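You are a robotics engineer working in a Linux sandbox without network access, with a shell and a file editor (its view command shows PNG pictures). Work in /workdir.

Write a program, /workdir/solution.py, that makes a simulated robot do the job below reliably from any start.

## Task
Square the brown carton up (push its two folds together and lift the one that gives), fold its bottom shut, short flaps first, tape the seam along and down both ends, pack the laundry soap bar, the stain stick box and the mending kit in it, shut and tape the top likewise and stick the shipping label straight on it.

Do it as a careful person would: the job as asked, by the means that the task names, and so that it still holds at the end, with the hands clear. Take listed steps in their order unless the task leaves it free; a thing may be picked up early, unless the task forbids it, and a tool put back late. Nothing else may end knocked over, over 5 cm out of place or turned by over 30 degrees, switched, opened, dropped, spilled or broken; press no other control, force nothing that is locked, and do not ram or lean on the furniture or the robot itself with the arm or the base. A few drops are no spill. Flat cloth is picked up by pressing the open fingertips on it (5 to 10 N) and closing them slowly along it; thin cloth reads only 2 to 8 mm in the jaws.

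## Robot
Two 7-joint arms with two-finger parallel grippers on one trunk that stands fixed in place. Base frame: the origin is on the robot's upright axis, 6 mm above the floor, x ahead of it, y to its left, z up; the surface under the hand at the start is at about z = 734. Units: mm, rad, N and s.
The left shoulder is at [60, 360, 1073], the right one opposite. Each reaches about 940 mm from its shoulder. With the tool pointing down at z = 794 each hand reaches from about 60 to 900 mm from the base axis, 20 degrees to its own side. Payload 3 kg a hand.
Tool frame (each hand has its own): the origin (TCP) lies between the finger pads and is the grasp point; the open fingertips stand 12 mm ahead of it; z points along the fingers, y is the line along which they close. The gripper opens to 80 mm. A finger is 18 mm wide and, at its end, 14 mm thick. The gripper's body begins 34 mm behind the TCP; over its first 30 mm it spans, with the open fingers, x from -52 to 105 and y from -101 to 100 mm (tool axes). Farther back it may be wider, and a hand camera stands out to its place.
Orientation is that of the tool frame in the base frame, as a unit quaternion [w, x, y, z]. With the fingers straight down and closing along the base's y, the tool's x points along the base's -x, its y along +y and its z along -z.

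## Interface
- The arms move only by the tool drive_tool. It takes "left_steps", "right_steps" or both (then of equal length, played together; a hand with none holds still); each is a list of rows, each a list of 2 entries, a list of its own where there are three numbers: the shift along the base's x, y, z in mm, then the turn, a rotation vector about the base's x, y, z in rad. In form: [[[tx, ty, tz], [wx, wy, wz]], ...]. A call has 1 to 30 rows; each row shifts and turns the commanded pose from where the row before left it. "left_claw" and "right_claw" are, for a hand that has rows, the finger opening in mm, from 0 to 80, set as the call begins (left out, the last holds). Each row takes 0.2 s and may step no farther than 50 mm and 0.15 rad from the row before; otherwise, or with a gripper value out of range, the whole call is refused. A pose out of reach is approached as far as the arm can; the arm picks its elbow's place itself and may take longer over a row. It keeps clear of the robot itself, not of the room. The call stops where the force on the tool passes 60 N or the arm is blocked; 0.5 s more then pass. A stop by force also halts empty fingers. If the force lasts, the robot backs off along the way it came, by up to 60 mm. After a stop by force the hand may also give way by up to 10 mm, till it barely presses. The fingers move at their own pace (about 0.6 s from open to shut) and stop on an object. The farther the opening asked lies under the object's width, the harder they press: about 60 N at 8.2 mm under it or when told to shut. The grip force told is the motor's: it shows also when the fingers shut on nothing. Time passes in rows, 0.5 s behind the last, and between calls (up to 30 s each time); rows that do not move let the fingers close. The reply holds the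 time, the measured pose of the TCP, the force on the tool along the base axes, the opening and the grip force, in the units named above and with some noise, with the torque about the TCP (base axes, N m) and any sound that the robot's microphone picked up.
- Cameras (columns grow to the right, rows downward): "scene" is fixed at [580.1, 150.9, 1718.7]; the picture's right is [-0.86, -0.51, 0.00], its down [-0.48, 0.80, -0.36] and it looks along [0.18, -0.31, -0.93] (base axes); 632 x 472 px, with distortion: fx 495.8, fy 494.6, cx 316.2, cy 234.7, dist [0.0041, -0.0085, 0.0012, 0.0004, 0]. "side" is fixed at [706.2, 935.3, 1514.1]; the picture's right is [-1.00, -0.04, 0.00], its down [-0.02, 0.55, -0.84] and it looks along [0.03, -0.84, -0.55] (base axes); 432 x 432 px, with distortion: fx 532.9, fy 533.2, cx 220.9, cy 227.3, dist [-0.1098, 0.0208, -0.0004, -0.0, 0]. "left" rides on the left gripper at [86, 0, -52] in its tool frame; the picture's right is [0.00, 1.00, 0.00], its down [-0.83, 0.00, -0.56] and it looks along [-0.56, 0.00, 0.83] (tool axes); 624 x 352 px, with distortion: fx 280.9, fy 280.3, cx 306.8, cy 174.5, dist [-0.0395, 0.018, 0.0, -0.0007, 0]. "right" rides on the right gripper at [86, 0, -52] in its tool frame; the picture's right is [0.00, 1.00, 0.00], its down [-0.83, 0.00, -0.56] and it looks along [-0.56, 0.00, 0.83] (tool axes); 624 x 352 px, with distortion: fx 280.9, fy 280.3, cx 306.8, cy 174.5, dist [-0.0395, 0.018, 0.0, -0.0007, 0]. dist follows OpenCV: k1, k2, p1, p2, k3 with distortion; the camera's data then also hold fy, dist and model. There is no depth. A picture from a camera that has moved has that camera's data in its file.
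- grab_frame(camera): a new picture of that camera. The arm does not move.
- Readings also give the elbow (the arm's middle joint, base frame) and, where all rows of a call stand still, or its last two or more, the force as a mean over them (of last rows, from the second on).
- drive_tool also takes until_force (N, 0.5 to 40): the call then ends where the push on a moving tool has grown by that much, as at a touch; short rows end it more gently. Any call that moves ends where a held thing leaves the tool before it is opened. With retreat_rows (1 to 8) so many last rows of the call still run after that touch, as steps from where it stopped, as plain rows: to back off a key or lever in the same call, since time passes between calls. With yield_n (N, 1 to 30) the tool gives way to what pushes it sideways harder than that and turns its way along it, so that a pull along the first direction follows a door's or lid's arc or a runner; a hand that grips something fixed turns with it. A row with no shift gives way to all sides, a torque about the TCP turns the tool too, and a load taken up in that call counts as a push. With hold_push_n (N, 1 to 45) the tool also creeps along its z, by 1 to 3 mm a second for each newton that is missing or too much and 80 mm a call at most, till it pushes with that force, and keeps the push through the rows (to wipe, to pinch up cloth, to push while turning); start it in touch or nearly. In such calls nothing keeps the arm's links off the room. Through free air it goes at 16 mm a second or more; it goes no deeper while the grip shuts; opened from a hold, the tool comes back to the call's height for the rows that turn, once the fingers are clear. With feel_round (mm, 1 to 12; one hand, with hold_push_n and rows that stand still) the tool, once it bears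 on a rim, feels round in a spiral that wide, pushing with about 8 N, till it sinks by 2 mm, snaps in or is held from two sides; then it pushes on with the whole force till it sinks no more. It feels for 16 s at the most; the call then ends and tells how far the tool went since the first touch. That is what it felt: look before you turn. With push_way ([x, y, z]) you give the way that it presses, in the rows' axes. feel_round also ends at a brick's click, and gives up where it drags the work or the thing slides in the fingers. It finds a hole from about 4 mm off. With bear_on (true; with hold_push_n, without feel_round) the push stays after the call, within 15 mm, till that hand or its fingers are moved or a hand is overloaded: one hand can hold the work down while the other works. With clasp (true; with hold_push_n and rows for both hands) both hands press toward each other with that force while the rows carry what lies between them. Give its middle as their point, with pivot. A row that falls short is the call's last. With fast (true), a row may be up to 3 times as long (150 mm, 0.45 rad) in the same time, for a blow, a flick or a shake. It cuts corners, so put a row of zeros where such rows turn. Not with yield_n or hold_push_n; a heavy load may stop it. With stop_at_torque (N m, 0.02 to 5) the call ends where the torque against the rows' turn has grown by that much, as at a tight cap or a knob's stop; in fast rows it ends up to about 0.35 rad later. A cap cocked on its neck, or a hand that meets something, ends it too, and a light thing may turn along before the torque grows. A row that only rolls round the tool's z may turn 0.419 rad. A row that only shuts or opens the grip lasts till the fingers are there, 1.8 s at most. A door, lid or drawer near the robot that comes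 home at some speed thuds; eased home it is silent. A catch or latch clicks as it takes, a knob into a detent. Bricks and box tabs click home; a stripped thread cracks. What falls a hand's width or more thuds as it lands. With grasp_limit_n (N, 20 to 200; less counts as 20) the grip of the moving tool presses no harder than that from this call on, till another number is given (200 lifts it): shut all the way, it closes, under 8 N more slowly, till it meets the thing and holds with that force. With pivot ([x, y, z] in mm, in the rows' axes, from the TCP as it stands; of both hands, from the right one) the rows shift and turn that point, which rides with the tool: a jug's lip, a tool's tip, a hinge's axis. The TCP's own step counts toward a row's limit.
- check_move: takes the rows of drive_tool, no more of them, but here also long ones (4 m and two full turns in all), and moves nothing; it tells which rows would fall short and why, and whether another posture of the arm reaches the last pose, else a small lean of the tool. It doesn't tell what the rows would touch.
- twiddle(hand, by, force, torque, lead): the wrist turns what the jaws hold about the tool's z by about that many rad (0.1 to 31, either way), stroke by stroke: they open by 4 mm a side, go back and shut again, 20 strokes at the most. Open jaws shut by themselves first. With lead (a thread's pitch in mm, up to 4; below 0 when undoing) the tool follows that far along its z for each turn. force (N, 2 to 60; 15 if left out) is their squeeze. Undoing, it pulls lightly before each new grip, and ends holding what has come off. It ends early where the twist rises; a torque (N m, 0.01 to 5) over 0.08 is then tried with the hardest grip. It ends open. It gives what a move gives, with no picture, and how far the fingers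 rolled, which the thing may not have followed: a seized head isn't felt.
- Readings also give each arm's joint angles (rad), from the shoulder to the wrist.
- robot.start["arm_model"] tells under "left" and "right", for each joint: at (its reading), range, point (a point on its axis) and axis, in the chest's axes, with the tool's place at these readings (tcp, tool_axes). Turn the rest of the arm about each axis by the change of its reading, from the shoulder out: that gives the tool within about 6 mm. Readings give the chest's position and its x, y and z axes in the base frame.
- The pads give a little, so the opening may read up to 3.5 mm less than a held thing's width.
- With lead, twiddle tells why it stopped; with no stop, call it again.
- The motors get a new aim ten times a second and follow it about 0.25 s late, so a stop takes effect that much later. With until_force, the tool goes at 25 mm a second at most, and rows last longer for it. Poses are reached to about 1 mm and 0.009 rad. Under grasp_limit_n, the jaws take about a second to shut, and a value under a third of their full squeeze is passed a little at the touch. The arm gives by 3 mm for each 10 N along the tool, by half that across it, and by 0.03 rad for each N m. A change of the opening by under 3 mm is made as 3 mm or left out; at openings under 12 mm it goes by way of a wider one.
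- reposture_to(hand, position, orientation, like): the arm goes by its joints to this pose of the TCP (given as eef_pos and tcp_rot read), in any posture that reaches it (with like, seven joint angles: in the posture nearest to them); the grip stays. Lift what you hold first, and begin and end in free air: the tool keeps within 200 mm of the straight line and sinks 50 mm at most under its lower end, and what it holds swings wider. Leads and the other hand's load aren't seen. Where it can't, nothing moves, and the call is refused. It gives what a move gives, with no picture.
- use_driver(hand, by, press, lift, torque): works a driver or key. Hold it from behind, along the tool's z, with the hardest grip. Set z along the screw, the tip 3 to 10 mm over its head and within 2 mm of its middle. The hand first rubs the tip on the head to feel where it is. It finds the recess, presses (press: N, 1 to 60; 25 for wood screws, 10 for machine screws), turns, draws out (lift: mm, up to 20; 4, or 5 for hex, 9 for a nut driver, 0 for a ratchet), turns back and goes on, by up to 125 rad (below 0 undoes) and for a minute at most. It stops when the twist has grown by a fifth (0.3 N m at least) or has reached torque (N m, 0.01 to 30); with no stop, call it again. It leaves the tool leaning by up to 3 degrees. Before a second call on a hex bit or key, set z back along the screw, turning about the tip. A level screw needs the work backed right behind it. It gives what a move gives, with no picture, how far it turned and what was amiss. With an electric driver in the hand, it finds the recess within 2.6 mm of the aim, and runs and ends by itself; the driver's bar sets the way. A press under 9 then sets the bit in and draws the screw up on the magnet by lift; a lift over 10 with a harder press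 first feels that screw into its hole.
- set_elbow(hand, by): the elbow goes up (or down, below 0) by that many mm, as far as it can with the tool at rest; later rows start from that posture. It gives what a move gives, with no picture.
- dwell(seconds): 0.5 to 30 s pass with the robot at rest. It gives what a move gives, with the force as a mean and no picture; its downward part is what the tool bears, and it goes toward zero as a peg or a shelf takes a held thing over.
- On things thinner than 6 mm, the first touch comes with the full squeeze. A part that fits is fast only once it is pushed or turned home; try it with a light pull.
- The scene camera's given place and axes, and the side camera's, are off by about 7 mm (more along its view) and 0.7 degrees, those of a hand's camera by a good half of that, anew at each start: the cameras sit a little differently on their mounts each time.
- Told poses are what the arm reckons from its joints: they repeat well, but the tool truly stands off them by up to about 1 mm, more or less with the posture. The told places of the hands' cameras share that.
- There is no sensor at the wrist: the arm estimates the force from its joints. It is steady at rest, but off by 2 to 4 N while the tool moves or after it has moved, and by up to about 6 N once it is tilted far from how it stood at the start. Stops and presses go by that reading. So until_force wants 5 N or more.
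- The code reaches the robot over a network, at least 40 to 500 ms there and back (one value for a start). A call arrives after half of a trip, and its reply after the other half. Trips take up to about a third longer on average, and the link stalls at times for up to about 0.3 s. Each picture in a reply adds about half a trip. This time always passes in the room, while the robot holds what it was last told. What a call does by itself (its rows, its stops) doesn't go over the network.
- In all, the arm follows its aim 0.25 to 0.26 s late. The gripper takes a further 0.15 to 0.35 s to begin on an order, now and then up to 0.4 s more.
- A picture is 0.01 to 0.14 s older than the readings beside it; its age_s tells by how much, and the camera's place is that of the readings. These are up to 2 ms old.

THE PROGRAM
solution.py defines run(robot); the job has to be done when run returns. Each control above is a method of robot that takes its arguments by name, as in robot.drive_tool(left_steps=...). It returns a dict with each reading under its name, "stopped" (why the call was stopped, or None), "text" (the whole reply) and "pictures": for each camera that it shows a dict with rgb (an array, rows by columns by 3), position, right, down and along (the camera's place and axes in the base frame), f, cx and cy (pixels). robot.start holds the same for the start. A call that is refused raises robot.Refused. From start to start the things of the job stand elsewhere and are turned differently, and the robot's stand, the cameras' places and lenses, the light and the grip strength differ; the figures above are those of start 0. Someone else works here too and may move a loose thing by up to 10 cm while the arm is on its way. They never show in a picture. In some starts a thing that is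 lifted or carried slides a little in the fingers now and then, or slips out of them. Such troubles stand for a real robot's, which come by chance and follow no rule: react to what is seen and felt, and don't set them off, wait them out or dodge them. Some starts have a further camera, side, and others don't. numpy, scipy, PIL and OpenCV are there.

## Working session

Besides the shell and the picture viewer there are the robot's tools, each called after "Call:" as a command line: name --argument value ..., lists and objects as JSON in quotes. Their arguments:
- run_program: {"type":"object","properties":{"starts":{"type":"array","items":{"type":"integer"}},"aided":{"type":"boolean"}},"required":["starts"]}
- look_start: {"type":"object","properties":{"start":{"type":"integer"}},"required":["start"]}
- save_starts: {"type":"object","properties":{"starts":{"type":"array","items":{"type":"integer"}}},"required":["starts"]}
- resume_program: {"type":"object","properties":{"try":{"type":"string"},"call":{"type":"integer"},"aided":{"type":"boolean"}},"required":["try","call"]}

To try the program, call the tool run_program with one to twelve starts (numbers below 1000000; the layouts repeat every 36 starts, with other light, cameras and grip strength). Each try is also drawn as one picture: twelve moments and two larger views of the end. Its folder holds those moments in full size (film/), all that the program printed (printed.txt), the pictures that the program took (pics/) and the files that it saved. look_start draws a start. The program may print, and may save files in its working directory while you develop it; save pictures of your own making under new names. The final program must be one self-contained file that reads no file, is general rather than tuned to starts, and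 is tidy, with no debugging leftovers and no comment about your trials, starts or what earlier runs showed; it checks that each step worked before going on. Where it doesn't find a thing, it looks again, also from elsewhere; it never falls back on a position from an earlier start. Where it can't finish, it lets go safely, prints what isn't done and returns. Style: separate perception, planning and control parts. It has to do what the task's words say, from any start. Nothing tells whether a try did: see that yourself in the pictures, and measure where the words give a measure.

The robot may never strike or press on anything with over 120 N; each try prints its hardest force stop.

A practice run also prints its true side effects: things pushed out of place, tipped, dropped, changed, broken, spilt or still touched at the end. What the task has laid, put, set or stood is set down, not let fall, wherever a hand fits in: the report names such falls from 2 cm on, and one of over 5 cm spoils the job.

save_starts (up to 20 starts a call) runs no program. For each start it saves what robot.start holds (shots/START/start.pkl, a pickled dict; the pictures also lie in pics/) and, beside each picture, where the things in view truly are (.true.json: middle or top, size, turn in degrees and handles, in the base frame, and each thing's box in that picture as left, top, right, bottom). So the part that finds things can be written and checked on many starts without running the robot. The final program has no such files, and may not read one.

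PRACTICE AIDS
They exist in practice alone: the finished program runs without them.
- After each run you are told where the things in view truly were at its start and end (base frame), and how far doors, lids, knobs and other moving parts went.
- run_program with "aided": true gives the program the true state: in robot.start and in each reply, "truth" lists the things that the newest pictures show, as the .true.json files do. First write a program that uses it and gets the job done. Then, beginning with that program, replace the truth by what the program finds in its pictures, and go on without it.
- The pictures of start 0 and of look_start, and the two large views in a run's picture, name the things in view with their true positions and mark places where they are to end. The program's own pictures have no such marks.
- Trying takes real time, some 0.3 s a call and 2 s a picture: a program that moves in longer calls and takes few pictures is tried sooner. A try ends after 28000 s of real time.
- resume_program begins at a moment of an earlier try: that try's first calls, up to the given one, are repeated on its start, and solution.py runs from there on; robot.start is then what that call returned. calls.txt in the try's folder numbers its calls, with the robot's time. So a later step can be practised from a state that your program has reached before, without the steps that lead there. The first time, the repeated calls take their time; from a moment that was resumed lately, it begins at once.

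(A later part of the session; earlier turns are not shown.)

View /tmp/g3.png

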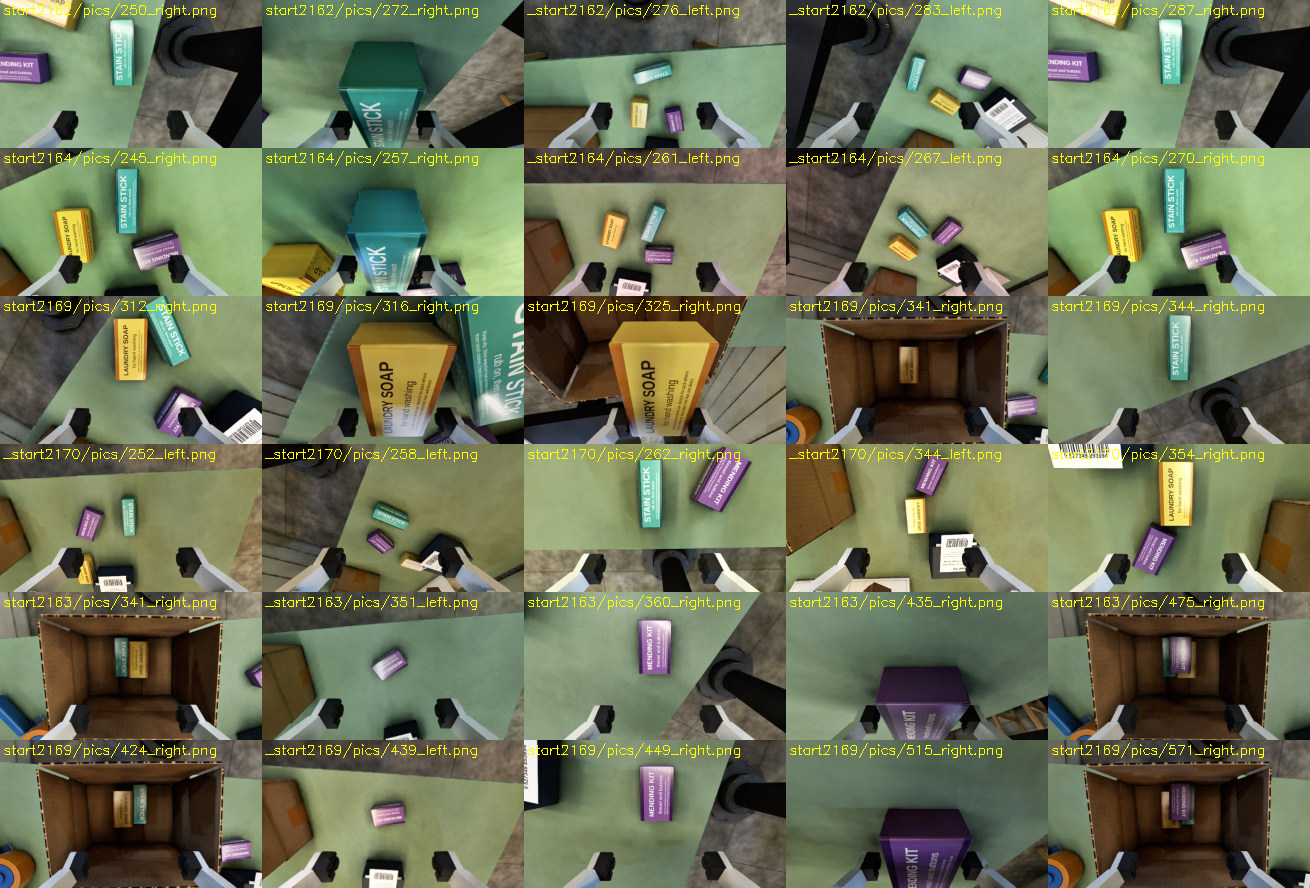

